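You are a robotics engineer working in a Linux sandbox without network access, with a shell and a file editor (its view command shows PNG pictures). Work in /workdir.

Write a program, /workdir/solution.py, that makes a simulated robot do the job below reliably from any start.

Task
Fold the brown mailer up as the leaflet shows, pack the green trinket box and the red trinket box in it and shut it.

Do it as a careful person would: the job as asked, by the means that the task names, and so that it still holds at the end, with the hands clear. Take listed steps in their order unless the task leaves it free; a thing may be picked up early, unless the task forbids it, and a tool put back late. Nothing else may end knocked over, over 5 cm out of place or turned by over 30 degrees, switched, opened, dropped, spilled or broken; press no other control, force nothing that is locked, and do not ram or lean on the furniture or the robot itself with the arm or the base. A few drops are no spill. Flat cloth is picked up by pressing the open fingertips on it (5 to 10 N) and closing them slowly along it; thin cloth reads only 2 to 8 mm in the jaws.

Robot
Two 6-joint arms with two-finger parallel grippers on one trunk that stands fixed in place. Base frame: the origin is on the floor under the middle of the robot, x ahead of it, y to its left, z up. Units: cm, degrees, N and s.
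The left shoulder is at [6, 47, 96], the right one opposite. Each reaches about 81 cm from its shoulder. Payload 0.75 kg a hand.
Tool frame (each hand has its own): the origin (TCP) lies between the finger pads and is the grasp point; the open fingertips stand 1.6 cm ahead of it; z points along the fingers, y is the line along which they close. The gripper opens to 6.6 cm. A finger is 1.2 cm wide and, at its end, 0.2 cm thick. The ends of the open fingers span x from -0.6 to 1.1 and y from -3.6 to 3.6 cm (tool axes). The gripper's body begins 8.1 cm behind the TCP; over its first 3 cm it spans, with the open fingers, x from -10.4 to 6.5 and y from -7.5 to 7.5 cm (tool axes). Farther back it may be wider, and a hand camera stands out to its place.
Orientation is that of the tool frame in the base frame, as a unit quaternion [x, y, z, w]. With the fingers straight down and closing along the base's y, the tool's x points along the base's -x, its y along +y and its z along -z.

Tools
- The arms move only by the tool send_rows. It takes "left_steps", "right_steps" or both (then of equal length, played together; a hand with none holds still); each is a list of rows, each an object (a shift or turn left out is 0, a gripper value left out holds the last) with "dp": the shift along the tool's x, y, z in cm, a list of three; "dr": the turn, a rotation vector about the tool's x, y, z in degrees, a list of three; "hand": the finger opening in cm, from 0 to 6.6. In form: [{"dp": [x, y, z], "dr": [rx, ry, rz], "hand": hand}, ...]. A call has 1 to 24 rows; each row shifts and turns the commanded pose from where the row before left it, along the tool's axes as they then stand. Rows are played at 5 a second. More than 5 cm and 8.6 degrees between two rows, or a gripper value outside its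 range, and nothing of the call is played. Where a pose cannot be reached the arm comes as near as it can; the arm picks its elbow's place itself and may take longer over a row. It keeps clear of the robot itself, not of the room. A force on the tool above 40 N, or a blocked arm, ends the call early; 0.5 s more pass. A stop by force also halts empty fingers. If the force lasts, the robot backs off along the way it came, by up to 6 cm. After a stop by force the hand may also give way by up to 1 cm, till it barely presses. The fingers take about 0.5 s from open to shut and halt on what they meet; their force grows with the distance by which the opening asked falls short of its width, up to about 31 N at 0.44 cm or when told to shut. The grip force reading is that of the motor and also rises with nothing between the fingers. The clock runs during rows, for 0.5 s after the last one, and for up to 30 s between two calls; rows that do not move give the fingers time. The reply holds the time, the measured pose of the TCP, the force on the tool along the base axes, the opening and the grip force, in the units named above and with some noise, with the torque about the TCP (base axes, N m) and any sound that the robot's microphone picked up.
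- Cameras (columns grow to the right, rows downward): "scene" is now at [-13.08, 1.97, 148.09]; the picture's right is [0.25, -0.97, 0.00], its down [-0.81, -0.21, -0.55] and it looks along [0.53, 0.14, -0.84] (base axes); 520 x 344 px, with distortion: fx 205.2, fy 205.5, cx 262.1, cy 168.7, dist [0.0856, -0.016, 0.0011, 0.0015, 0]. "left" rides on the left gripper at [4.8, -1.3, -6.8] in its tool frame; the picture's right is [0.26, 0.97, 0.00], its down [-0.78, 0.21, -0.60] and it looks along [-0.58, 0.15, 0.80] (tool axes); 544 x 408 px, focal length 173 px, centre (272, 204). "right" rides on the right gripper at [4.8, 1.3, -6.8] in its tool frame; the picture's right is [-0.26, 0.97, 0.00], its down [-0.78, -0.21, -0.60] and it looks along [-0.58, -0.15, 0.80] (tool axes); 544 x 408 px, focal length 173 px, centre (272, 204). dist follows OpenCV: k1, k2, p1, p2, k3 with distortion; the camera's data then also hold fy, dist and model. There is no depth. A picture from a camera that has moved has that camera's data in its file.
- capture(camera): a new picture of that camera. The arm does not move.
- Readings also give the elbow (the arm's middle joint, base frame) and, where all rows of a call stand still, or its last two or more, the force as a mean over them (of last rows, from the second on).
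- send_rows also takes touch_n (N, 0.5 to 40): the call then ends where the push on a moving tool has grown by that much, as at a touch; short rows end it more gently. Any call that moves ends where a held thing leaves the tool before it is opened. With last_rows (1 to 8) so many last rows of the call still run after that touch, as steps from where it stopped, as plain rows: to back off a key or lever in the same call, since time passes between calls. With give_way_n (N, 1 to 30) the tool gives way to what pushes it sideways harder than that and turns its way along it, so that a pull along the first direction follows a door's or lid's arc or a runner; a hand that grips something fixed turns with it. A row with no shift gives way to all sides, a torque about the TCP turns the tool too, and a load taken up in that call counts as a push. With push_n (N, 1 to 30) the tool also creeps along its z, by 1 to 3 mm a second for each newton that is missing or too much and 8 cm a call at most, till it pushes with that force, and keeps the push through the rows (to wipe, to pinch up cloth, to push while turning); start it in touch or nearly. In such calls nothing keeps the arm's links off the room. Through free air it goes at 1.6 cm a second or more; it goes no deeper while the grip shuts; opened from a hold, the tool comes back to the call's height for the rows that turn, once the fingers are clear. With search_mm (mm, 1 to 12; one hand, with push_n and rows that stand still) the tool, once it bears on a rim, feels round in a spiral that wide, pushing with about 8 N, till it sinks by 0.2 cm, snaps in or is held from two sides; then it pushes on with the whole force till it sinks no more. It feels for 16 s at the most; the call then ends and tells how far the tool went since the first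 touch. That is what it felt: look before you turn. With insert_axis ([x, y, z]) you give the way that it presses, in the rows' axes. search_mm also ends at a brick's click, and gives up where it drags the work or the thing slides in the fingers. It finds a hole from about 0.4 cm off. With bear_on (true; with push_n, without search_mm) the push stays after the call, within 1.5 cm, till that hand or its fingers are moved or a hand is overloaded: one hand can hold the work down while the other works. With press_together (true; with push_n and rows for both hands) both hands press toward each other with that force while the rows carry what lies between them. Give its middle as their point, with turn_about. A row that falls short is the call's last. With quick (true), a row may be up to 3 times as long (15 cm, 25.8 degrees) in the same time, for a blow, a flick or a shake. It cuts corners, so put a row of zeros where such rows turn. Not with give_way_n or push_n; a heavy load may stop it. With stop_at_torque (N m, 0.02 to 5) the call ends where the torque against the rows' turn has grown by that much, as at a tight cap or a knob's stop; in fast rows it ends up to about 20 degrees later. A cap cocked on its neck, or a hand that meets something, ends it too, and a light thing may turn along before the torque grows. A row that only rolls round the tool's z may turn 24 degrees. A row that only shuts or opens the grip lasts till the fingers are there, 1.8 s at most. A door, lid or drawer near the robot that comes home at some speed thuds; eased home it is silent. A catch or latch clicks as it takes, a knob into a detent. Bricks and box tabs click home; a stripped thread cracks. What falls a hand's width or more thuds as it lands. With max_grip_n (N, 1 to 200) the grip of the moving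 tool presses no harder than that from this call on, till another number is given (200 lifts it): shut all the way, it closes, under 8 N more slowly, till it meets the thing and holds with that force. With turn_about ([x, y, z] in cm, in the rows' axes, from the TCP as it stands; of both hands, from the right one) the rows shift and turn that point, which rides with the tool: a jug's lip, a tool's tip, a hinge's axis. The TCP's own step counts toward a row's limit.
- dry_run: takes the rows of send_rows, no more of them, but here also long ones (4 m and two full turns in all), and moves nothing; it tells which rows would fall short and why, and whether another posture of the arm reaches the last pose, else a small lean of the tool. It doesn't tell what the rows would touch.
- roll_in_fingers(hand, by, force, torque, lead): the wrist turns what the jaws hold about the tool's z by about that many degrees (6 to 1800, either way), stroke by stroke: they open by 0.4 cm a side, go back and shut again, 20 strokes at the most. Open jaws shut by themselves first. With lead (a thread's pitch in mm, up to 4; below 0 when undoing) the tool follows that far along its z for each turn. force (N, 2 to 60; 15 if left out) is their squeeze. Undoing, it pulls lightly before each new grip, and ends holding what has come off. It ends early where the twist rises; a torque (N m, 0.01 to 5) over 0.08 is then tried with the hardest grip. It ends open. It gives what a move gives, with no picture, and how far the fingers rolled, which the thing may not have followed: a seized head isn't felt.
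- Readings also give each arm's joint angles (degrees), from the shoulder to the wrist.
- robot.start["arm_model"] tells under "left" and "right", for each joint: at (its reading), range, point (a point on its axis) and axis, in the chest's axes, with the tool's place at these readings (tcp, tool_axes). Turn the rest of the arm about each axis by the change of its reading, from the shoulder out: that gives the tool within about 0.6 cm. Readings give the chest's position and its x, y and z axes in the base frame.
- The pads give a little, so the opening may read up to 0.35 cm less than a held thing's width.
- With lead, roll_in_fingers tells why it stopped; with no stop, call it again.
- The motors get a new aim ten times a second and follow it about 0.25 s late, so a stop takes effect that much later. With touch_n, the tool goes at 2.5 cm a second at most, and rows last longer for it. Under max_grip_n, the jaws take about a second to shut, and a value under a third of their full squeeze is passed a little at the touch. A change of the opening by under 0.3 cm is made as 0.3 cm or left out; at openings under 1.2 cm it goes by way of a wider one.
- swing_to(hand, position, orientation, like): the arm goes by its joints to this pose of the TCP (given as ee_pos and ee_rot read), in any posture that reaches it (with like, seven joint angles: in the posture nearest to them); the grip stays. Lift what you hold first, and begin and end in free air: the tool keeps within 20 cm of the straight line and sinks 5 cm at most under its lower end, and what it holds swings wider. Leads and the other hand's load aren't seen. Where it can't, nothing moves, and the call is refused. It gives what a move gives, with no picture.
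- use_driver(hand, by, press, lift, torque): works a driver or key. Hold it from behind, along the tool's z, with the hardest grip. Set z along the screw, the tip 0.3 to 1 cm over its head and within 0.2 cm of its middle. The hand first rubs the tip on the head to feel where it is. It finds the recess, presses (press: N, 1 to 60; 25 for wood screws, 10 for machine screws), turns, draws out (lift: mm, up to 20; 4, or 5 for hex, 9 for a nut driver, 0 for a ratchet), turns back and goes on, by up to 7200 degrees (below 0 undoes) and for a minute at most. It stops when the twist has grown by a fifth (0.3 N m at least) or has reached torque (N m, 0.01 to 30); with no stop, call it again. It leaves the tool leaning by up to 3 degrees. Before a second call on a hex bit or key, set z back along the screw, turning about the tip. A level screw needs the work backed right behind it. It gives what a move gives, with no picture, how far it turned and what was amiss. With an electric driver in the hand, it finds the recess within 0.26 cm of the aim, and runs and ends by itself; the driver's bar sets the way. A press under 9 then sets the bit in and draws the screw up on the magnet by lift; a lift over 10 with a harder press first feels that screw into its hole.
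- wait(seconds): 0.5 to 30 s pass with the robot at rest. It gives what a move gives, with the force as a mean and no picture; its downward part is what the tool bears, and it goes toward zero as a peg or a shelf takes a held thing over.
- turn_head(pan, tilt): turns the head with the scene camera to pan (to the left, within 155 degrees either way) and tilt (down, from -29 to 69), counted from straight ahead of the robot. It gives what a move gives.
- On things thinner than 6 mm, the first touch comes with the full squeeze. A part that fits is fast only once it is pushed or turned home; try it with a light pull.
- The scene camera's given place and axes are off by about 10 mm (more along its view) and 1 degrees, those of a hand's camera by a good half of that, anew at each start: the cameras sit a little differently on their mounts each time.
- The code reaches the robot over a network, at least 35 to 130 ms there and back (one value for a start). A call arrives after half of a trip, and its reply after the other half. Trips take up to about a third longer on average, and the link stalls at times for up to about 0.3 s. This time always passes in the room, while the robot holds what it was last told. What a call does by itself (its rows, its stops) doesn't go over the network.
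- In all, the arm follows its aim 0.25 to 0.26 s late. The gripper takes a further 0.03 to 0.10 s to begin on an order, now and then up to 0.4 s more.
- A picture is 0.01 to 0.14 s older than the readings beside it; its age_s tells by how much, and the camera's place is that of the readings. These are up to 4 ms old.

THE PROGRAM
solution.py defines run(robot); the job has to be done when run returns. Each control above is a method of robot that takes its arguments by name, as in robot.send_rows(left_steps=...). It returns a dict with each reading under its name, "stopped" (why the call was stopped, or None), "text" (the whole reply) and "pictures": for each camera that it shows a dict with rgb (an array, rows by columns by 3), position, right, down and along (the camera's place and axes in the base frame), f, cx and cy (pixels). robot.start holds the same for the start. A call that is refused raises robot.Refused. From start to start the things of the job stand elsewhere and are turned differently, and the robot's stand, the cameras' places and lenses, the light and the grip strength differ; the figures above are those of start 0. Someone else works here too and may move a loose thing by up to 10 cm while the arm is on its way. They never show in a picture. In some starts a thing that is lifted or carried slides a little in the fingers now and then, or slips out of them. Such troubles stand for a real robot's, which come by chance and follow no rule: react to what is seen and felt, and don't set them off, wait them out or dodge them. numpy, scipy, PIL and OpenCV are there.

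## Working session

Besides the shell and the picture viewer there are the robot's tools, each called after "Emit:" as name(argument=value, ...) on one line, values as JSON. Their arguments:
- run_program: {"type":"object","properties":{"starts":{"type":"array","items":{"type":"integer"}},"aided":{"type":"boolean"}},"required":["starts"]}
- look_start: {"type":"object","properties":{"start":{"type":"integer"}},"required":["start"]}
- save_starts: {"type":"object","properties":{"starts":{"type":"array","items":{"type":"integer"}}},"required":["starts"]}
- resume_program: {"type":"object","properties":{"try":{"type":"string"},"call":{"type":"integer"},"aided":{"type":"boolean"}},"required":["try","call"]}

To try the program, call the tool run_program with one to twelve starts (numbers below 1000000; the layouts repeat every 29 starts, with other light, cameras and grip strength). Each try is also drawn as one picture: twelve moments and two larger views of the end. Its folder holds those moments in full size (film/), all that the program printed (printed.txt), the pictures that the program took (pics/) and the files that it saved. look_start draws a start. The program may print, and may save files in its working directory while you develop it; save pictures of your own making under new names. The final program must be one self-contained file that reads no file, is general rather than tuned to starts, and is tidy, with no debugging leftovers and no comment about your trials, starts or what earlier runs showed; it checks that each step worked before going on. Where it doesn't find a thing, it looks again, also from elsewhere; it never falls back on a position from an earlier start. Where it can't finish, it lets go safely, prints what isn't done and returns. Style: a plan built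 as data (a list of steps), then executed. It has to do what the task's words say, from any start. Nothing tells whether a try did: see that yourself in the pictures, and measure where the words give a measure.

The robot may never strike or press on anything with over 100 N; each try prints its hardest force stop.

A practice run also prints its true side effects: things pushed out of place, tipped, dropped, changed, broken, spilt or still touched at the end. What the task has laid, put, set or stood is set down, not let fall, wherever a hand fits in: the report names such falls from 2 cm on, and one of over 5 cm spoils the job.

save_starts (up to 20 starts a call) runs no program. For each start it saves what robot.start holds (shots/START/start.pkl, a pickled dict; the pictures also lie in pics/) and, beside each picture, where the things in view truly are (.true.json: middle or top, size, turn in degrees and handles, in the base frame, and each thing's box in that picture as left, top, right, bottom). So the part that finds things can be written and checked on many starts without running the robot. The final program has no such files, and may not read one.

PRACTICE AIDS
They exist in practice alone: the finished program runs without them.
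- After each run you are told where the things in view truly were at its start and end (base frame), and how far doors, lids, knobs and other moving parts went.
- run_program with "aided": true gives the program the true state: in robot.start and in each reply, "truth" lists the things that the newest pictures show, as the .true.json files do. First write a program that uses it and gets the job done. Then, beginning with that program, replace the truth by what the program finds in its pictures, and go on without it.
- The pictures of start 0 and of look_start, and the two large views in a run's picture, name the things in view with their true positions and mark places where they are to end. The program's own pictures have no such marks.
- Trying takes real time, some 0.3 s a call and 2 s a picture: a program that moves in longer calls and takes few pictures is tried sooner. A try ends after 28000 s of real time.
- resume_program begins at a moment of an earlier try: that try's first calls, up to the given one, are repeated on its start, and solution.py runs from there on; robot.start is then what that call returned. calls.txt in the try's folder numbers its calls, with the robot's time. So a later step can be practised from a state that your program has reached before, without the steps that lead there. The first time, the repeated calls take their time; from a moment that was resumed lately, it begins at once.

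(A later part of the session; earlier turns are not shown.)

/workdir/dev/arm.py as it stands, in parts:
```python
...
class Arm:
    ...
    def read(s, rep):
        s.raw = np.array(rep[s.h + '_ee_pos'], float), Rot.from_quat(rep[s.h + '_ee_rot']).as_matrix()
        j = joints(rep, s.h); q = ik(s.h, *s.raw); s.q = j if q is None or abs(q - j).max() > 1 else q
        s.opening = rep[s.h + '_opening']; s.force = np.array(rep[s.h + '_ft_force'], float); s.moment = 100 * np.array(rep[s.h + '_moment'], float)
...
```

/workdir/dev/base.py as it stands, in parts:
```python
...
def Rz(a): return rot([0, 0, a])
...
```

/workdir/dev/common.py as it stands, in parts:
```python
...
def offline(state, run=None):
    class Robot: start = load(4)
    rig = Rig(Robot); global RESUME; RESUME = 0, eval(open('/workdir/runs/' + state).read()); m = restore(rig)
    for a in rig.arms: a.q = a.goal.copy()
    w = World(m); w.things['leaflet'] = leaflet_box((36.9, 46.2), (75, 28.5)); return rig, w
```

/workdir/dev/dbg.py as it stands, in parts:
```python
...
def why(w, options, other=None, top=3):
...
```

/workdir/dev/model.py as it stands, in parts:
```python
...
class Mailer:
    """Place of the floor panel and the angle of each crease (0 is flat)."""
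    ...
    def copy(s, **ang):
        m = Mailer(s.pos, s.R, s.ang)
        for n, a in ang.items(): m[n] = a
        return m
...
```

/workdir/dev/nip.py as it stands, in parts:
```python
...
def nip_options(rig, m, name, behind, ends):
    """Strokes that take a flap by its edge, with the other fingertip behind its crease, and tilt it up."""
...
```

```bash
cd /workdir/dev && cat push.py wall.py rec.py dbg.py setup.py common.py lib.py util.py scene.py
```

```text
CREASE = {'F': 1.13, 'B': 1.13, 'L': 1.0, 'T': 0.94, 'e': 0.33, 'o': 0.79, 't': 0.75, 'i': 0.75, 'w': 0.7}
def set_by(angle): return max(0.0, 0.58 * (angle - 13))
def moment(name, angle, rest):
    """What it takes (N cm) to bend a crease to that angle from where it rests."""
    return CREASE[name[-1]] * max(0.0, angle - max(rest, set_by(angle) if angle > 13 else -90))
def bearing(s, panel, x, y, R, opening=0.0, finger=0):
    """Where the hand is when a finger bears on the panel's outer face at (x, y), and the way it pushes."""
    A, t = (v[IDX[panel]] for v in s.frames()[:2]); p = A @ [x, y, 0] + t - R[:, 1] * finger * opening / 2
    P = finger_points(round(opening, 1)); P = (p + P[P[:, 1] * finger >= 0] @ R.T - t) @ A
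    u = np.clip((P[:, :2] + [21, 13]) * 20, 0, 839).astype(int); on = LABELS[u[:, 1], u[:, 0]] == IDX[panel]
    return p - A[:, 2] * (P[on, 2].max(initial=0) + THICK / 2), A[:, 2]
def follow(rig, a, marks, each=2, speed=1.2, most=10.0, free=None, extra=None, **options):
    """Go through the marks; where the hand lags, it pushes harder, by up to most newtons."""
    extra = np.zeros(3) if extra is None else extra
    for i in range(0, len(marks), each):
        part = marks[i:i + each]; steps = []
        for k in part:
            start = steps[-1] if steps else (*a.pose(a.goal), a.opening, wrench(a.load)); n = math.ceil(abs(k.opening - start[2]) / 0.6 - 0.3) if k.opening is not None else 0
            load = wrench(k.load) + wrench(extra); turn = rv(k.R @ start[1].T)
            steps += [(start[0] + (k.p - start[0]) * t, rot(turn * t) @ start[1], start[2] + (k.opening - start[2]) * t, start[3] + (load - start[3]) * t) for t in np.arange(1, n) / max(n, 1)]
            steps.append((k.p, k.R, k.opening, load))
        rig.move(a, steps, speed=speed, **options); trace(rig, a, 'follow x[%s]' % fmt(extra @ WORLD[0].m.R, 0), True)
        miss = part[-1].p - a.pose()[0]
        if free is not None: miss -= free(part[-1]) * (miss @ free(part[-1]))
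        J = jacobian(a.h, a.q)[:3] * 180 / math.pi; soft = J @ (J.T / np.degrees(STIFF)[:, None]) / 100
        extra = extra + 0.7 * np.linalg.solve(soft + 0.03 * np.eye(3), miss); extra *= min(1, most / (np.linalg.norm(extra) + 1e-9))
    return extra
def withdraw(rig, a, *shifts, opening=None):
    p, R = a.pose(); a.goal = a.q.copy(); rig.move(a, [(p, R, opening)] + [(p + s, R) for s in shifts], speed=1.5)

def carry(rig, w, pos, yaw):
    """Slide the mailer to another place by its front wall."""
    m = w.m; turn = yaw - m.yaw; shapes = [Mailer(m.pos + (np.r_[pos, m.pos[2]] - m.pos) * t, Rz(turn * t) @ m.R, m.ang) for t in np.linspace(0, 1, 5)]
    def make(x, side, flip):
        A = lambda s: s.frames()[0][IDX['F']]; R = lambda s: A(s) @ rot([0, 0, side]) @ frame([0, 1, 0], y=[0, 0, flip]); at = lambda s: s.at('F', x, -9.0)
        return [Mark(at(m) - 4.5 * R(m)[:, 2], R(m), 3.0, m)] + [Mark(at(s), R(s), 3.0, s, ('F',)) for s in shapes]
    a, marks = choose(w, [(abs(x) / 10 + (side / 30) ** 2, a, lambda x=x, side=side, flip=flip: make(x, side, flip))
                          for a in rig.arms for x in (-2.4, 2.4, -5, 5) for side in (0, 20, -20, 35, -35) for flip in (1, -1)], 'carry'); make_room(rig, w, a, marks)
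    go_to(rig, w, a, marks[0]); rig.move(a, [marks[1]], speed=1.2); rig.settle(a); rig.grip(a, 0, max_grip_n=200); trace(rig, a, 'grip')
    rig.move(a, [(k.p + 0.15 * UP, k.R) for k in marks[2:]], speed=1.2, turn=3); rig.move(a, [(marks[-1].p, marks[-1].R)]); rig.settle(a); rig.grip(a, 3.0)
    rig.move(a, [(marks[-1].p - 5 * marks[-1].R[:, 2], marks[-1].R)], speed=1.5); look(rig, w, a)

def ear_options(rig, m, ear):
    """One finger takes a front ear round to the wall, the other one backs the wall, and the jaws press the crease."""
    sx = -1 if ear[0] == 'l' else 1; rest = m[ear]; A = m.frames()[0][IDX['F']]; n = A[:, 2]; face = m.at('F', 0, -8.6, -THICK / 2)
    def make(R):
        finger = np.sign(R[:, 1] @ n); marks = []
        for t in np.r_[np.linspace(rest, 95, math.ceil((95 - rest) / 22) + 1), 115, 135]:
            s = m.copy(**{ear: t}); p, push = bearing(s, ear, sx * 11.5, -8.5, R, 0.0, finger)
            o = np.clip((p - face) @ n + (2.0 if t < 100 else 0.3), 0.5, 6.5); p = p - R[:, 1] * finger * o / 2
            marks.append(Mark(p, R, o, s, (ear, 'F'), wrench(push * moment(ear, t, rest) / 3.5, R[:, 1] * finger * o / 2)))
        first = marks[0]; away = m.frames()[0][IDX[ear]][:, 2]; shut = m.at('F', sx * 4.9, -8.5, THICK)
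        return [Mark(first.p - away - 4 * R[:, 2], R, first.opening, m), Mark(first.p - away, R, first.opening, m)] + marks + [Mark(shut, R, 0.6, m.copy(**{ear: 176}), (ear, 'F'))]
    for a in rig.arms:
        for side in (0, 12, -12, 24, -24, 36, -36):
            for flip in (1, -1): yield (side / 30) ** 2, a, lambda R=A @ rot([0, 0, side]) @ frame([0, 1, 0], y=[0, 0, flip]): make(R)
def plan_ear(rig, w, ear):
    m = w.m; sx = -1 if ear[0] == 'l' else 1
    return plan_pair(rig, w, ear_options(rig, m, ear), holds_for(m, [(0.5 + 0.08 * x, -sx * x, y) for x in (2, 5) for y in (-2, 1)], [(0.1 * x, -sx * x) for x in (2.2, 4.2, 6)]), 'fold ' + ear)
def fold_ear(rig, w, ear):
    a, marks, hold, _ = plan_ear(rig, w, ear); b = rig.other(a)
    go_to(rig, w, a, marks[0]); hold_down(rig, w, b, hold, 20); trace(rig, b, 'hold')
    rig.move(a, [marks[1]], speed=1.5); follow(rig, a, marks[2:], most=6, max_grip_n=200); rig.grip(a, 0); trace(rig, a, 'pinch', True)
    follow(rig, a, [Mark(k.p, k.R, k.opening, k.m) for k in marks[-2:-5:-1]], each=3); withdraw(rig, a, -4 * marks[0].R[:, 2]); let_go(rig, b, hold); look(rig, w, a)

def curled(m, side, outer, rolled): return m.copy(**{side + 'o': outer, side + 't': rolled / 2, side + 'i': rolled / 2})
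def side_force(m, s, side, point):
    """The force at a point of the inner wall that holds the side flap in the shape s."""
    _, _, axes, pivots = s.frames(); names = [side + n for n in 'oti']; arms = np.array([np.cross(axes[IDX[n]], point - pivots[IDX[n]]) for n in names])
    need = np.array([moment(n, s[n], m[n]) for n in names]); return np.linalg.solve(arms.T @ arms + 1.0 * np.eye(3), arms.T @ need)
def raise_options(rig, m, side):
    """A fingertip takes the flat side flap by its edge and stands it up."""
    sx = -1 if side == 'l' else 1; d = -sx * m.R[:, 0]; inner = side + 'i'; touch = (side + 'o', side + 't', inner, 'table'); opening = 3.0
    def make(R, y):
        off = hook_point(R, d, opening); finger = -np.sign(R[:, 1] @ d); edge = m.at(inner, sx * 19.57, y, -THICK / 2)
        marks = [Mark(edge - 0.6 * d + 2.2 * UP - off, R, opening, m), Mark(edge - 0.55 * d - off, R, opening, m, touch)]
        for outer, rolled, radius in ((1, 2, 0), (4, 6, 0), (9, 12, 0), (16, 21, 0), (25, 30, 0), (35, 37, 4.7), (46, 44, 4.0), (58, 50, 3.3), (70, 56, 3.0), (82, 62, 3.0)):
            s = curled(m, side, max(outer, m[side + 'o']), max(rolled, m[inner] * 2)); A = s.frames()[0][IDX[inner]]
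            p = bearing(s, inner, sx * (14.3 + radius), y, R, opening, finger)[0] if radius else s.at(inner, sx * 19.57, y, -THICK / 2) - off
            squeeze = -sx * A[:, 0] * 4.5 * ramp(outer, 40, 10); marks.append(Mark(p, R, opening, s, touch, wrench(side_force(m, s, side, p + off) + squeeze, off)))
        return marks
    for a in rig.arms:
        for lean in (0, 12, -12, 24, -24):
            for flip in (1, -1): yield (lean / 20) ** 2, a, lambda R=hook_axes(d, 7, lean, flip): make(R, 0.0)
def plan_raise(rig, w, side):
    m = w.m; sx = -1 if side == 'l' else 1
    return plan_pair(rig, w, raise_options(rig, m, side), holds_for(m, [(0.1 * (x + 3), -sx * x, y) for x in (-1, 1, 3) for y in (-1.5, 0.5)], [(0.6 + 0.1 * x, -sx * x) for x in (2.2, 4)]), 'raise ' + side)
def raise_side(rig, w, side):
    m = w.m; d = m.R[:, 0] * (1 if side == 'l' else -1); a, marks, hold, _ = plan_raise(rig, w, side); b = rig.other(a)
    go_to(rig, w, a, marks[0]); hold_down(rig, w, b, hold, 18); trace(rig, b, 'hold'); k = marks[1]
    rig.move(a, [(k.p + 0.6 * UP, k.R)], speed=1.0); rig.settle(a); rig.move(a, [(k.p, k.R, None, -3 * UP)], speed=0.3); trace(rig, a, 'land')
    lift = (a.pose()[0] - k.p) @ UP; rig.move(a, [(k.p + lift * UP, k.R), (k.p + lift * UP + 0.5 * d, k.R, None, 1.0 * d), (k.p + lift * UP + 0.55 * d, k.R, None, 4.5 * d)], speed=0.2); trace(rig, a, 'slide')
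    for k in marks[2:7]: k.p = k.p + lift * UP
    follow(rig, a, marks[2:7], each=5, speed=0.5); follow(rig, a, marks[7:], each=2, most=5)
    rig.move(a, [(k.p, k.R) for k in marks[-2:-6:-1]], speed=1.5); withdraw(rig, a, -2.5 * d, -2.5 * d + 5 * UP); let_go(rig, b, hold); look(rig, w, a)

def back_options(a, m, ear, leans=(0,)):
    """The jaws take a back ear as a handle, swing the back wall up by it and press the ear down on the floor."""
    sx = -1 if ear[0] == 'l' else 1; rest = m['B']; angles = np.linspace(rest, 92, math.ceil((92 - rest) / 13) + 1); touch = (ear, 'floor', ear[0] + 'o', ear[0] + 'fe', 'table')
    def make(first, last, out, flip):
        marks = []
        for t in angles:
            s = m.copy(B=t, **{ear: 90}); p = s.at(ear, sx * 12.3, 7.3); _, y, z = (p - s.at('B', 0, 5.65)) @ m.R; need = moment('B', t, rest)
            lean = last + (first - last) * (92 - t) / 92; R = m.R @ rot([0, sx * out * ramp(t, 40, 92), 0]) @ rot([lean, 0, 0]) @ frame(-UP, y=[flip, 0, 0])
            push = np.clip((need + 18 * y) / z, 0, 8); down = 18 if push or t > 91 else need / -y
            marks.append(Mark(p, R, 0.3, s, touch, m.R @ [0, -push, -down]))
        k = marks[0]; at = m.at(ear, sx * 12.3, 7.3)
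        return [Mark(at - 3.5 * k.R[:, 2], k.R, 3.5, m), Mark(at, k.R, 3.5, m, touch)] + marks
    for first in (-30, -15):
        for last in (10, 20, 30, 40):
            for out in leans:
                for flip in (1, -1): yield ((last - 20) / 30) ** 2 + 0.01 * (first + 30) + (out / 20) ** 2, a, lambda x=(first, last, out, flip): make(*x)
def take_back(rig, w, a, marks):
    go_to(rig, w, a, marks[0]); rig.move(a, [marks[1]], speed=1.2); rig.settle(a); rig.grip(a, 0, max_grip_n=200); trace(rig, a, 'grip', True)
    for k in marks[2:]: k.opening = None
    follow(rig, a, marks[2:], most=6)
def leave_back(rig, w, a, marks):
    back = [k for k in marks[2:] if k.m['B'] > 42][::-1]; rig.move(a, [(k.p, k.R, None, k.load * ramp(k.m['B'], 45, 100)) for k in back[1:]], speed=1.2)
    withdraw(rig, a, opening=3.0); rig.grip(a, 3.0); withdraw(rig, a, -4 * a.pose()[1][:, 2])
def raise_back(rig, w):
    a, marks = choose(w, [o for a in rig.arms for ear in ('lbe', 'rbe') for o in back_options(a, w.m, ear)], 'raise B'); make_room(rig, w, a, marks)
    take_back(rig, w, a, marks); leave_back(rig, w, a, marks); look(rig, w, a)

def roll_options(rig, m, side):
    """One fingertip rolls the inner wall over the ears while the other finger backs the outer wall."""
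    sx = -1 if side == 'l' else 1; d = -sx * m.R[:, 0]; inner = side + 'i'; touch = (side + 'o', side + 't', inner); o0, u0 = m[side + 'o'], m[side + 't'] + m[inner]
    def make(out, forward, y, flip):
        marks = []
        for outer, rolled, lean in ((o0, u0, 1), (0.6 * o0 + 28, 0.6 * u0 + 22, 1), (70, 55, 1), (80, 70, 1), (86, 86, 1), (88, 102, 1), (89, 118, 1), (90, 135, 0.8), (90, 152, 0.5), (90, 168, 0.2), (90, 180, 0)):
            lean *= out; s = curled(m, side, outer, max(rolled, u0)); R = m.R @ rot([0, sx * lean, 0]) @ rot([forward, 0, 0]) @ frame(-UP, y=[flip, 0, 0]); finger = np.sign(R[:, 1] @ d)
            p = bearing(s, inner, sx * 17.9, y, R, 0.0, finger)[0]; back = s.at(side + 'o', sx * 12.5, 0, -THICK / 2)
            o = 5.5 if rolled < 80 else min(6.5, ((p - back) @ d + 0.6 * ramp(rolled, 135, 80)) / cosd(lean)); off = R[:, 1] * finger * o / 2
            marks.append(Mark(p - off, R, o, s, touch, wrench(side_force(m, s, side, p) * ramp(rolled, 180, 135) + -6 * UP * ramp(rolled, 135, 180) * 0, off)))
        k = marks[0]; away = m.frames()[0][IDX[inner]][:, 2] * [1, 1, 0] + 0.3 * d
        return [Mark(k.p - away - 3.5 * k.R[:, 2], k.R, k.opening, m), Mark(k.p - away, k.R, k.opening, m)] + marks
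    for a in rig.arms:
        for out in (12, 20):
            for forward in (0, 8, 16, 24, 32):
                for y in (0.0, -1.5):
                    for flip in (1, -1): yield (forward / 28) ** 2 - 0.1 * y + (20 - out) / 25, a, lambda x=(out, forward, y, flip): make(*x)
def plan_roll(rig, w, side):
    m = w.m; far = 'l' if side == 'r' else 'r'; sx = -1 if side == 'l' else 1
    if m['B'] > 75: return plan_pair(rig, w, roll_options(rig, m, side), holds_for(m, [(0.1 * (6 - x), -sx * x, y) for x in (2, 4) for y in (-2, 1)], [(0.1 * x, -sx * x) for x in (2.2, 4.5)]), 'roll ' + side)
    up = m.copy(B=92, **{far + 'be': 90})
    return plan_pair(rig, w, roll_options(rig, up, side), lambda b, marks: list(back_options(b, m, far + 'be', (0, 12, 24))), 'roll ' + side)
def roll_side(rig, w, side):
    a, marks, hold, _ = plan_roll(rig, w, side); b = rig.other(a); by_ear = len(hold) > 3; make_room(rig, w, b, hold)
    if by_ear: take_back(rig, w, b, hold); truth_update(rig, w)
    else: hold_down(rig, w, b, hold, 18)
    trace(rig, b, 'hold'); go_to(rig, w, a, marks[0]); rig.move(a, [marks[1]], speed=1.5); checkpoint(rig, w.m, 'held')
    follow(rig, a, marks[2:], each=1, most=8, max_grip_n=200); rig.grip(a, 0); trace(rig, a, 'pinch', True); rig.view(a, tag='t'); log(rig.last['text'][-300:])
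    withdraw(rig, a, opening=3.0); rig.grip(a, 3.0); trace(rig, a, 'open', True); withdraw(rig, a, -6.5 * a.pose()[1][:, 2]); checkpoint(rig, w.m, 'rolled')
    if by_ear: withdraw(rig, b, opening=2.5); rig.grip(b, 2.5); withdraw(rig, b, -6 * b.pose()[1][:, 2])
    else: let_go(rig, b, hold)
    look(rig, w, a)

import pickle
np.set_printoptions(precision=2, suppress=True, linewidth=200)
LOG = []; OUT = []
def log(*a):
    if not OUT: OUT.append(open('out.txt', 'w', buffering=1))
    print(*a, file=OUT[0])
def record(rig, rep, tag):
    LOG.append((tag, {k: v for k, v in rep.items() if k != 'text'}, {a.h: {k: (v.copy() if hasattr(v, 'copy') else v) for k, v in a.__dict__.items()} for a in rig.arms}))
def save_log(): pickle.dump(LOG, open('log.pkl', 'wb'))
SHORT = {'front wall': 'F', 'back wall': 'B', 'lid': 'L', 'tuck flap': 'T'}
for _s in ('left', 'right'):
    for _n, _a in [('front ear', 'fe'), ('back ear', 'be'), ('outer wall', 'o'), ('wall top', 't'), ('inner wall', 'i'), ('lid wing', 'w')]:
        SHORT[_s + ' ' + _n] = _s[0] + _a
def truth_now(): return LOG[-1][1].get('truth', [])
def angles():
    T = {t['name'].replace('brown mailer', '').strip() or 'floor': t for t in truth_now()}
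    s = ' '.join('%s=%.0f' % (SHORT[n], t['now']) for n, t in sorted(T.items()) if n in SHORT and abs(t['now']) > 0.7)
    if 'floor' in T: s += ' |%s %.0f' % (fmt(T['floor']['centre'][:2]), T['floor']['yaw']) + (' t%d' % T['floor']['tilt'] if T['floor']['tilt'] else '')
    return s
def fmt(v, k=1): return ' '.join('%.*f' % (k, x) for x in v)
def show(rig, a, m, tag=''):
    p, R = a.pose(); g, G = a.pose(a.goal); o = m.pos * [1, 1, 0] + TABLE_Z * UP
    log('%s %s#%d [%s] e[%s] F[%s] M[%s] o%.2f g%.0f' % (tag, a.h[0], BASE[0] + len(LOG) - 1, fmt((p - o) @ m.R), fmt((p - g) @ m.R), fmt(a.force @ m.R, 0), fmt(a.moment @ m.R, 0), a.opening, rig.last[a.h + '_grip_force']), angles(), *[v for k, v in rig.last.items() if 'sound' in k or 'hear' in k])
def trace(rig, a, tag='', shoot=False):
    if shoot or TRACE: rig.picture('scene')
    show(rig, a, WORLD[0].m, tag)
TRACE = []

def overlay(v, m, k=2):
    im = cv2.resize(v.rgb, None, fx=k, fy=k, interpolation=cv2.INTER_CUBIC)
    ix, u, n, behind = outline(v, m.frames())
    for p, bh in zip(u, behind): cv2.circle(im, tuple(np.round((p + .5) * k - .5).astype(int).tolist()), 1, (0, 0, 255) if bh else (255, 0, 0), -1)
    return im
def true_mailer(truth, m=None):
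    T = {t['name'].replace('brown mailer', '').strip() or 'floor': t for t in truth}
    m = Mailer([0, 0, 0], np.eye(3)) if m is None else m.copy()
    if 'floor' in T: m.pos = np.r_[T['floor']['centre'][:2], TABLE_Z + THICK / 2]; m.R = Rz(T['floor']['yaw'])
    for n, t in T.items():
        if n in SHORT: m[SHORT[n]] = t['now']
    if 'floor' in T and T['floor']['tilt'] == 0:
        fl = [(np.array(t['centre'][:2]), n) for n, t in T.items() if n in SHORT and not np.any(abs(m.ang[LINEAGE[IDX[SHORT[n]]]]) > 1)]
        if len(fl) > 3:
            CEN = dict(F=(0, -8.3), B=(0, 8.3), L=(0, 16.44), T=(0, 24.2), rfe=(10.46, -8.17), rbe=(10.46, 8.17), ro=(11, 0), rt=(13.98, 0), ri=(16.9, 0), rw=(9.13, 16.55))
            CEN.update({'l' + k[1:]: (-x, y) for k, (x, y) in list(CEN.items()) if k[0] == 'r'})
            A = np.array([complex(*CEN[SHORT[n]]) for p, n in fl] + [0]); B = np.array([complex(*p) for p, n in fl] + [complex(*m.pos[:2])])
            r = ((B - B.mean()) * np.conj(A - A.mean())).sum(); r /= abs(r); c = B.mean() - r * A.mean()
            m.pos[:2] = c.real, c.imag; m.R = Rz(np.degrees(np.angle(r)))
    return m
def leaflet_box(a, b):
    a, b = np.r_[a, TABLE_Z], np.r_[b, TABLE_Z]; x = unit(b - a); back = np.cross(UP, x); up = back * sind(30) + UP * cosd(30); n = np.cross(x, up)
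    return (a + b) / 2 + up * 16 - n * 8, np.column_stack([x, up, n]), np.array([21.5, 16, 8])
def true_things(world):
    T = {t['name']: t for t in truth_now()}
    for n in ('green', 'red'):
        t = T.get(n + ' trinket box')
        if t: world.things[n] = np.array(t['centre']), Rz(t['yaw']), np.array(t['size']) / 2
def fake_rig(run, call=0):
    class Robot: start = pickle.load(open(rundir(run) + '/log.pkl', 'rb'))[call][1]
    return Rig(Robot)
def logged_views(run, tag=None):
    """Hand-camera views of a run, rebuilt offline: (call, view, truth)."""
    out = []
    for i, (t, rep, arms) in enumerate(pickle.load(open(rundir(run) + '/log.pkl', 'rb'))):
        if 'left_ee_pos' in rep or (tag is not None and t != tag): continue
        for h, pic in rep.get('pictures', {}).items():
            if h == 'scene': continue
            a = Arm(h); a.__dict__.update(arms[h]); out.append((i, Rig.view(None, a, pic), rep.get('truth'))); out[-1][1].tag = t
    return out
TRUE0 = []
def truth_update(rig, world, shoot=True):
    """Angles from the truth; the place from how the truth has changed."""
    if shoot: rig.picture('scene')
    t = true_mailer(truth_now(), TRUE0[-1] if TRUE0 else None); m = world.m.copy(); m.ang = t.ang.copy()
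    if TRUE0: m.pos = m.pos + t.pos - TRUE0[-1].pos; m.R = t.R @ TRUE0[-1].R.T @ m.R
    TRUE0.append(t); world.m = m
    return m
def why(w, options, other=None, top=3):
    out = []; fails = {}
    for cost, a, make, *_ in options:
        marks = make(); qs = marks and postures(a, marks)
        if not qs:
            for i, k in enumerate(marks or []):
                q = a.solve(k.p, k.R); bad = 'far' if q is None else ','.join('q%d' % j for j in range(6) if not LIMITS[j, 0] <= q[j] <= LIMITS[j, 1])
                if bad: fails[a.h[0] + str(i) + bad] = fails.get(a.h[0] + str(i) + bad, 0) + 1; break
            continue
        names = ['table'] + (['hand', 'arm'] if other else []) + ['card'] + list(w.things)
        G = [(g, i, n) for i, (k, q) in enumerate(zip(marks, qs)) for n, g in zip(names, w.gaps(a, q, k.opening, cloud_of(k.m), k.touch, other))]
        g, i, n = min(G)
        if n == 'card':
            k = marks[i]; X, own = cloud_of(k.m); f, b = hand_gaps((X - k.p) @ k.R, k.opening); f = np.where([NAMES[j] in k.touch for j in own], 9, f - 0.4); b = b - 0.9
            n = ('finger-' + NAMES[own[f.argmin()]]) if f.min() < b.min() else 'body-' + NAMES[own[b.argmin()]]
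        out.append((-min(g, 0.3) * 10 + cost + max(map(strain, qs)), '%s c%.1f s%.1f gap %.2f mark %d %s z[%s] x[%s]' % (a.h, cost, max(map(strain, qs)), g, i, n, fmt(marks[1].R[:, 2] @ w.m.R), fmt(marks[1].R[:, 0] @ w.m.R))))
    log('  ', len(out), 'reachable;', fails)
    for _, s in sorted(out)[:top]: log('   ', s)

def stance(h, p, lean, swing, spin):
    """Tool axes at p: leaning away from the shoulder, swung to the left of that, and spun about the fingers."""
    d = np.asarray(p) - SH[h]
    return Rz(math.degrees(math.atan2(d[1], d[0]))) @ rot([swing, -lean, 0]) @ np.diag([-1.0, 1, -1]) @ Rz(spin)
def park(rig, a):
    p = np.array([33, 30 * -SIGN[a.h], 104.0]); rig.move(a, [(p, stance(a.h, p, 10, 0, 0))], straight=False)
def setup(rig, m):
    for a in rig.arms[::-1]:
        q = a.q.copy(); p, R = chain(a.h, q)[:2]
        if q[0] < 0: q[5] += 20 - q[0]; q[0] = 20
        else: q = ik(a.h, p + [0, 0, 2], R)
        rig.swing(a, q); log('swing', a.h, a.q - q)
    views = []
    for a in rig.arms:
        park(rig, rig.other(a)); s = SIGN[a.h]; shots = []
        for k, (lean, swing, spin, high) in enumerate(((10, 0, 0, 16), (35, -20, 60, 11), (20, 20, 110, 14), (40, 5, 10, 9), (25, 22, -60, 12), (15, -22, -110, 13))):
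            for extra in range(0, 45, 5):
                R = stance(a.h, m.pos, lean + extra, s * swing, s * spin); C = R @ a.cam_R
                look = unit(C[:, 2] - 0.45 * C[:, 1]); look = unit(look + np.array([0, 0, -1.0]))
                p = m.pos + m.R @ [0, 3, 0] - look * (high + 6) / -look[2] - R @ (a.cam_p - TIP)
                p[2] = max(p[2], TABLE_Z + 9); p[0] = max(p[0], 30); p[:2] -= max(0, p[:2] @ [0.7, 0.7] - 44) * np.array([0.7, 0.7]); q = a.solve(p, R)
                if q is not None and q[1] < 64 and q[4] > 18: break
            else: continue
            rig.move(a, [(p, R, (6.6, 4.0)[k % 2])], straight=False); log('free', a.h, a.q - a.goal, a.side); rig.settle(a, 0.3, 1)
            shots.append((a.opening, rig.view(a, tag='cal')))
        find_mount(a, shots)
        for o, v in shots: v.hidden = finger_mask(a, v, o); v.classify()
        views += [v for o, v in shots]
    m, good = calibrate(rig, m, views); log(good)
    return m
def dump_state(rig, m):
    return repr(({a.h: {k: np.asarray(getattr(a, k)).tolist() for k in ('zero', 'base', 'tip', 'cam_p', 'cam_R', 'sag', 'side', 'load', 'goal')} | {'cmd': [x.tolist() for x in a.cmd]} for a in rig.arms}, m.pos.tolist(), m.R.tolist(), m.ang.tolist()))
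def checkpoint(rig, m, name):
    open('state_%s_%d.txt' % (name, BASE[0] + len(LOG) - 1), 'w').write(dump_state(rig, m))
BASE = [0]
def restore(rig):
    BASE[0], (arms, pos, R, ang) = RESUME
    for a in rig.arms:
        for k, v in arms[a.h].items(): setattr(a, k, tuple(np.array(x) for x in v) if k == 'cmd' else np.array(v))
    return Mailer(pos, R, ang)
def look(rig, w, a=None):
    truth_update(rig, w); log('  =>', angles())
    if a: rig.view(a, tag='t')
def begin(robot):
    rig = Rig(robot); m = restore(rig); w = World(m); WORLD.append(w); truth_update(rig, w); true_things(w); w.things['leaflet'] = leaflet_box((36.9, 46.2), (75, 28.5))
    return rig, w
def run(robot):
    try: main(*begin(robot))
    finally: save_log()
def offline(state, run=None):
    class Robot: start = load(4)
    rig = Rig(Robot); global RESUME; RESUME = 0, eval(open('/workdir/runs/' + state).read()); m = restore(rig)
    for a in rig.arms: a.q = a.goal.copy()
    w = World(m); w.things['leaflet'] = leaflet_box((36.9, 46.2), (75, 28.5)); return rig, w
import sys; sys.path.insert(0,'/workdir/dev')
from util import *
for f in ('base','kin','model','vision','arm','plan','scene','fold','nip','push','wall','rec','dbg','setup','common'): exec(compile(open(f'/workdir/dev/{f}.py').read(),f,'exec'))
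OUT.append(sys.stdout)
import pickle,json,numpy as np,cv2
from PIL import Image
def load(s): return pickle.load(open(f'/workdir/shots/{s}/start.pkl','rb'))
def truth(s):
    T={}
    for c in ['scene','left','right']:
        for t in json.load(open(f'/workdir/shots/{s}/pics/000_{c}.true.json'))['things']: T[t['name']]=t
    return T
def proj(p,X):
    X=np.asarray(X,float)-p['position']; x=X@p['right'];y=X@p['down'];z=X@p['along']
    z=np.where(z>1e-3,z,1e-3);x=x/z;y=y/z
    if 'dist' in p:
        k1,k2,p1,p2,k3=p['dist']; r=x*x+y*y; f=1+k1*r+k2*r*r+k3*r**3
        f=np.where(r>4,100,f)
        x,y=x*f+2*p1*x*y+p2*(r+2*x*x),y*f+p1*(r+2*y*y)+2*p2*x*y
    return np.stack([p['cx']+p['f']*x,p['cy']+p.get('fy',p['f'])*y],-1)
def top(p,z,x0,x1,y0,y1,s):
    X,Y=np.meshgrid(np.arange(x1,x0,-1/s),np.arange(y1,y0,-1/s),indexing='ij')
    uv=proj(p,np.stack([X,Y,0*X+z],-1)).astype(np.float32)
    return cv2.remap(p['rgb'],uv[...,0],uv[...,1],cv2.INTER_LINEAR)
import glob
def rundir(n): return glob.glob(f'/workdir/runs/{n[0]:03d}_start{n[1]}' if isinstance(n,tuple) else f'/workdir/runs/{int(n):03d}_*')[0]
def tile(ims,cols,scale=1,out='/workdir/view/a.png'):
    h=max(i.shape[0] for i in ims); w=max(i.shape[1] for i in ims)
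    rows=(len(ims)+cols-1)//cols; W=np.zeros((rows*h,cols*w,3),np.uint8)
    for k,i in enumerate(ims): W[k//cols*h:k//cols*h+i.shape[0],k%cols*w:k%cols*w+i.shape[1]]=i[...,:3]
    if scale!=1: W=cv2.resize(W,None,fx=scale,fy=scale,interpolation=cv2.INTER_CUBIC if scale>1 else cv2.INTER_AREA)
    Image.fromarray(W).save(out)
def rpic(f):
    p={k:(np.array(v) if isinstance(v,list) else v) for k,v in json.load(open(f[:-4]+'.json')).items()}; p['rgb']=np.array(Image.open(f).convert('RGB')); p['name']=f.split('/')[-1][:-4]; return p
def pics(n): return [rpic(f) for f in sorted(glob.glob(rundir(n)+'/pics/*.png'))]
def gam(im,g=0.6): return (255*(im/255.)**g).astype(np.uint8)

def shots(n,tag=None):
    out=[];last=None
    for t,rep,cmd in pickle.load(open(rundir(n)+'/log.pkl','rb')):
        if 'left_ee_pos' in rep: last=rep
        for c,p in rep.get('pictures',{}).items():
            if tag is None or t==tag: out.append(dict(p,cam=c,rep=last,tag=t,truth=rep.get('truth')))
    return out

def head_view(pic):
    v = View(pic, pic['position'], np.column_stack([pic['right'], pic['down'], pic['along']])); v.classify()
    v.info = np.diag(1 / np.repeat([1.2, 1.2], 3) ** 2)
    return v
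def from_above(v, image, centre, yaw, half, cell=0.5, height=TABLE_Z):
    """The image laid out on a level plane, and the place of each of its cells."""
    u = np.arange(-half, half + 0.01, cell); X = np.r_[centre[:2], height] + np.dstack([*np.meshgrid(u, u), 0 * np.add.outer(u, u)]) @ Rz(yaw).T
    uv = v.project(X); seen = v.inside(uv, 0) & ((X - v.eye) @ v.axes[:, 2] > 1)
    return sample(image, uv) * (seen[..., None] if image.ndim == 3 else seen), X
def find_leaflet(v, near):
    """The leaflet's slanting board as a box, from where its white foot meets the green table."""
    lum = v.img.mean(-1); green = v.kind[..., 2]; table = np.percentile(lum[green > 0.8], 75); c = chroma(v.rgb)
    white = ramp(lum / table, 0.95, 1.15) * ramp(c[..., 0], -0.2, -0.1) * ramp(c[..., 1], 0.25, 0.15); best = (0, None, None)
    for yaw in range(-85, -5, 2):
        (G, X), (W, _) = (from_above(v, im.astype(np.float32), near, yaw, 62) for im in (green, white))
        edge = np.roll(np.maximum(G, np.roll(G, 2, 0)), 1, 0) * np.roll(W, -1, 0)
        score = cv2.blur(edge, (84, 1)); d = X - np.r_[near[:2], TABLE_Z]; score *= (np.linalg.norm(d, axis=2) < 48) & (d @ Rz(yaw)[:, 1] > 5)
        k = np.unravel_index(score.argmax(), score.shape)
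        if score[k] > best[0]: best = score[k], X[k], yaw
    if best[0] < 0.35: return None
    x, back, _ = Rz(best[2]).T; up = back * sind(30) + UP * cosd(30); n = np.cross(x, up); log('leaflet', best)
    return best[1] + up * 16 - n * 8, np.column_stack([x, up, n]), np.array([23.0, 16, 8])
```

View /workdir/start0/pics/000_scene.png

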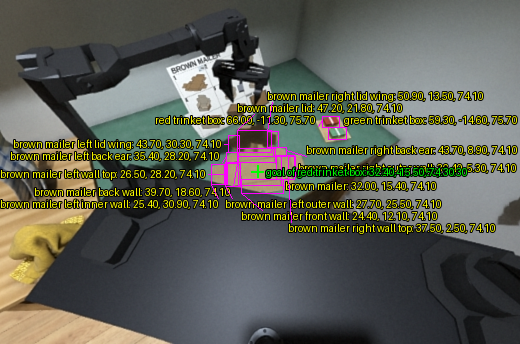

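```bash
cd /workdir && ls view start0 shots | head -60; cat dev/e12.py dev/e13.py; cat /tmp/map.py; cat runs/019_start4/out.txt | tail -30
```

```text
shots:
0
1
10
11
12
13
14
15
16
17
18
19
2
20
21
22
23
24
25
26
27
28
3
4
5
6
7
8
9

start0:
pics

view:
a.png
l0.png
m0.png
m12.png
m24.png
s0.png
def run(robot):
    try:
        rig = Rig(robot); m = restore(rig); w = World(m); WORLD.append(w); truth_update(rig, w); true_things(w); w.things['leaflet'] = leaflet_box((36.9, 46.2), (75, 28.5))
        a = rig.left; d = m.R[:, 1]; e = np.cross(UP, d); f = m.at('floor', -2.5, -2.3, THICK / 2); R = frame(-UP, y=d * np.sign(a.pose()[1][:, 1] @ d)); o = 6.5
        go_to(rig, w, a, Mark(f - toe(R, d, o) + 6 * UP, R, o, m)); rig.move(a, [on_toe(f + 0.7 * UP, d, R, o)], speed=1.2); rig.settle(a)
        rig.move(a, [on_toe(f - 0.1 * UP, d, R, o, 14)], speed=0.3); trace(rig, a, 'land', True)
        def shut(o, N):
            p, R = a.pose(); f = p + toe(R, d, a.opening); a.goal = a.q.copy(); o0 = a.opening
            rig.move(a, [on_toe(f, d, R, o0 + (o - o0) * t, N, 20, o0 + (o - o0) * t) for t in (0.33, 0.67, 1)], max_grip_n=200); trace(rig, a, 'shut', True)
        shut(5.0, 18); shut(3.8, 18)
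        for t in (20, 40, 55): rock(rig, a, d, t, 20, 25); trace(rig, a, 'top', True)
        for o in (2.8, 2.0, 1.4, 0.8, 0): shut(o, 27)
        rig.view(a, tag='t')
        for o in (2.0, 3.5): shut(o, 20)
        rock(rig, a, d, 20, 16, 10); shut(5, 14); shut(6.5, 14); p, R = a.pose(); rig.move(a, [(p + 7 * UP, R)]); truth_update(rig, w); trace(rig, a, 'free'); checkpoint(rig, w.m, 'F')
    finally:
        save_log()
def main(rig, w):
    m = w.m; a = rig.left; spots = [(0.1 * abs(x - 3), x, y) for x in (1, 3, 5) for y in (-1, 2)]
    a, marks, hold = plan_pair(rig, w, list(ear_options(rig, a, m, 'lfe')), spots); b = rig.other(a)
    go_to(rig, w, a, marks[0]); hold_down(rig, w, b, hold, 20); trace(rig, b, 'hold')
    rig.move(a, [marks[1]], speed=1.5); follow(rig, a, marks[2:], each=2)
    drive(rig, a, marks[-1].p, marks[-1].R, marks[-1].load, unit(marks[-1].load)); trace(rig, a, 'end', True); rig.view(a, tag='t')
    back = [k for k in marks[2:-1] if k.m['lfe'] > 60][::-1]
    rig.move(a, [(k.p, k.R) for k in back] + [(back[-1].p + 5 * UP, back[-1].R)], speed=1.5); let_go(rig, b, hold); truth_update(rig, w); trace(rig, a, 'free'); rig.view(a, tag='t'); rig.view(b, tag='t')
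    checkpoint(rig, w.m, 'ear')
exec(open('/workdir/dev/lib.py').read())
rig,w=offline('019_start4/state_F_165.txt'); m0=w.m; QUIET.append(1); del w.things['leaflet']
def one(f): 
    def g(): f(); return choose.cost
    return g
S1=dict(F=82,lfe=-15,rfe=-15); S2=dict(S1,lbe=85,rbe=85,B=46); S3=dict(S2,lfe=93,rfe=93); S4=dict(S3,B=88,F=88)
ops={'nipF':({'F':28},one(lambda:choose(w,nip_options(rig,w.m,'F',1.2,[(2.5,125),(.3,150)]),''))),
 'lbe':(dict(S1,lbe=28),one(lambda:choose(w,nip_options(rig,w.m,'lbe',1.2,[(2.5,125),(.3,150)]),''))),
 'rbe':(dict(S1,rbe=28),one(lambda:choose(w,nip_options(rig,w.m,'rbe',1.2,[(2.5,125),(.3,150)]),''))),
 'B':(dict(S2,B=0),one(lambda:choose(w,[o for a in rig.arms for ear in ('lbe', 'rbe') for o in back_options(a, w.m, ear)],''))),
 'lfe':(S2,lambda:plan_ear(rig,w,'lfe')[3]),'rfe':(S2,lambda:plan_ear(rig,w,'rfe')[3]),
 'upl':(S3,lambda:plan_raise(rig,w,'l')[3]),'upr':(S3,lambda:plan_raise(rig,w,'r')[3]),
 'roll1l':(dict(S3,lo=40,lt=10,li=10),lambda:plan_roll(rig,w,'l')[3]),'roll1r':(dict(S3,ro=40,rt=10,ri=10),lambda:plan_roll(rig,w,'r')[3]),
 'up2l':(dict(S4,ro=90,rt=90,ri=90),lambda:plan_raise(rig,w,'l')[3]),'up2r':(dict(S4,lo=90,lt=90,li=90),lambda:plan_raise(rig,w,'r')[3]),
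 'roll2l':(dict(S4,ro=90,rt=90,ri=90,lo=40,lt=10,li=10),lambda:plan_roll(rig,w,'l')[3]),'roll2r':(dict(S4,lo=90,lt=90,li=90,ro=40,rt=10,ri=10),lambda:plan_roll(rig,w,'r')[3])}
names=sys.argv[2].split(',') if len(sys.argv)>2 else list(ops)
print(' '*14,' '.join('%6s'%n for n in names))
for x,y,yaw in eval(sys.argv[1]):
    out=[]
    for n in names:
        st,f=ops[n]; w.m=Mailer([x,y,74.14],Rz(yaw)).copy(**st)
        try: out.append('%6.1f'%f())
        except Trouble: out.append('     -')
    print('%4d %4d %4d'%(x,y,yaw),' '.join(out),flush=True)
land l#130 [-2.8 -5.6 0.3] e[-0.3 -0.1 0.0] F[-3 -1 25] M[76 24 12] o6.42 g0 F=59 |38.1 14.3 -78
shut l#132 [-2.8 -5.2 0.3] e[-0.0 -0.3 0.0] F[-2 -2 22] M[53 14 8] o5.04 g0 F=63 |38.0 14.2 -78
shut l#134 [-2.8 -4.8 0.3] e[-0.0 -0.2 0.0] F[-2 -1 23] M[39 21 2] o3.82 g0 F=76 |37.9 14.2 -78
rock 16.6 l#135 [-2.8 -4.7 0.9] e[0.1 0.0 -0.0] F[-1 -0 21] M[45 12 -6] o3.77 g0 F=92 |37.9 14.2 -78
rock 19.8 l#136 [-2.8 -4.6 1.0] e[-0.0 0.0 -0.0] F[-1 -0 22] M[42 11 -4] o3.74 g0 F=95 |37.9 14.2 -78
top l#137 [-2.8 -4.6 1.0] e[-0.0 0.0 -0.0] F[-1 -0 22] M[42 11 -4] o3.74 g0 F=95 |37.9 14.2 -78
rock 36.6 l#138 [-2.7 -4.3 1.5] e[0.0 0.0 -0.0] F[-1 -1 22] M[29 9 -10] o3.67 g0 F=108 |37.9 14.2 -78
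rock 40.0 l#139 [-2.7 -4.2 1.6] e[0.0 0.0 -0.0] F[-2 -2 22] M[29 11 4] o3.64 g0 F=111 |37.9 14.2 -78
top l#140 [-2.7 -4.2 1.6] e[0.0 0.0 -0.0] F[-2 -2 22] M[29 11 4] o3.64 g0 F=111 |37.9 14.2 -78
rock 54.7 l#141 [-2.7 -3.8 1.8] e[0.0 0.0 -0.1] F[0 1 22] M[18 23 -6] o3.61 g0 F=120 |37.9 14.2 -78
top l#142 [-2.7 -3.8 1.8] e[0.0 0.0 -0.1] F[0 1 22] M[18 23 -6] o3.61 g0 F=120 |37.9 14.2 -78
shut l#144 [-2.8 -3.6 1.4] e[-0.1 -0.0 -0.1] F[1 -2 27] M[-6 10 13] o2.52 g0 F=132 |37.8 14.3 -77
STOP stopped in row 3 (left hand): the held thing left the tool; the commanded pose is now the measured one []
shut l#146 [-2.9 -3.4 1.3] e[0.0 0.0 0.0] F[-1 -2 3] M[56 -14 13] o2.05 g3 F=137 lfe=-7 rfe=-7 |37.8 14.4 -78
shut l#148 [-3.0 -3.2 1.0] e[-0.1 0.0 0.0] F[-4 -9 23] M[172 -26 62] o1.72 g15 F=143 lfe=-17 rfe=-17 |37.9 14.4 -78
shut l#150 [-3.0 -3.0 0.9] e[0.0 -0.1 0.3] F[-7 -10 26] M[166 -37 63] o1.48 g22 F=147 lfe=-28 rfe=-28 |37.9 14.5 -79
shut l#152 [-3.0 -2.7 0.8] e[-0.0 -0.1 0.4] F[-7 -9 30] M[270 -43 61] o0.96 g32 F=159 lfe=-70 rfe=-70 |38.1 14.4 -80
shut l#155 [-3.0 -3.0 1.2] e[0.0 0.0 -0.0] F[4 3 8] M[-24 10 -8] o1.95 g0 F=139 lfe=-34 rfe=-34 |38.2 14.4 -80
shut l#157 [-2.9 -3.3 1.7] e[0.0 0.1 -0.1] F[4 3 8] M[-14 10 -17] o3.38 g0 F=121 lfe=-34 rfe=-34 |38.2 14.4 -80
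rock 34.1 l#158 [-3.0 -3.7 1.4] e[-0.0 -0.0 0.1] F[2 1 8] M[-2 4 -7] o3.38 g0 F=110 lfe=-34 rfe=-34 |38.3 14.4 -80
rock 19.9 l#159 [-3.0 -4.0 1.0] e[-0.1 -0.0 -0.0] F[2 1 7] M[-1 2 -5] o3.41 g0 F=99 lfe=-34 rfe=-34 |38.3 14.4 -80
shut l#161 [-3.0 -4.4 1.2] e[0.1 0.4 -0.0] F[5 3 2] M[10 1 -12] o4.99 g0 F=88 lfe=-34 rfe=-34 |38.6 14.4 -80
shut l#163 [-2.9 -4.7 1.4] e[0.1 0.3 -0.0] F[4 3 3] M[13 3 -10] o6.53 g0 F=87 lfe=-34 rfe=-34 |38.9 14.4 -80
free l#165 [-2.5 -5.4 8.9] e[0.1 0.2 0.4] F[1 -1 -2] M[-2 -4 -4] o6.53 g0 F=87 lfe=-34 rfe=-34 |38.8 14.5 -80
```

```bash
cd /workdir && cat > /tmp/a.py <<'E'
exec(open('/workdir/dev/lib.py').read())
rig,w=offline('019_start4/state_F_165.txt'); m0=w.m
for name,st in (('F',{'F':28}),('lbe',dict(F=82,lbe=28)),('rbe',dict(F=82,rbe=28))):
    w.m=Mailer([33,13,74.14],Rz(-60)).copy(**st)
    print(name); why(w,list(nip_options(rig,w.m,name,1.2,[(2.5,125),(.3,150)])))
E
python3 /tmp/a.py
```

```text
F
   21 reachable; {'l0q5': 26, 'l0q4': 2, 'l0q4,q5': 2, 'r0far': 24, 'r2far': 27, 'r1q1': 2, 'l4q1': 1, 'l1q4': 2, 'r0q1': 3, 'l5q1': 1, 'l3q1': 1}
    left c0.0 s0.0 gap -0.80 mark 5 table z[0.0 0.0 -1.0] x[-1.0 -0.0 0.0]
    left c0.1 s0.0 gap -0.80 mark 5 table z[0.0 0.0 -1.0] x[-1.0 -0.0 0.0]
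    left c0.3 s0.0 gap -0.80 mark 5 table z[0.0 0.0 -1.0] x[-1.0 -0.0 0.0]
lbe
   12 reachable; {'l5q1': 2, 'r0far': 14}
    left c0.0 s0.4 gap -0.80 mark 5 table z[0.0 0.0 -1.0] x[0.0 1.0 0.0]
    left c0.0 s0.5 gap -0.80 mark 5 table z[0.0 0.0 -1.0] x[-0.0 -1.0 0.0]
    left c0.3 s0.2 gap -0.92 mark 5 table z[0.0 0.1 -1.0] x[-0.0 -1.0 -0.1]
rbe
   4 reachable; {'l3q3': 2, 'r0far': 12, 'r1q1': 2}
    left c0.3 s0.0 gap -1.00 mark 5 table z[-0.0 -0.1 -1.0] x[-0.0 -1.0 0.1]
    left c1.3 s0.0 gap -1.32 mark 5 table z[0.0 -0.3 -1.0] x[0.0 -1.0 0.3]
    left c2.9 s0.4 gap -1.73 mark 5 table z[0.0 -0.4 -0.9] x[-0.0 -0.9 0.4]
```

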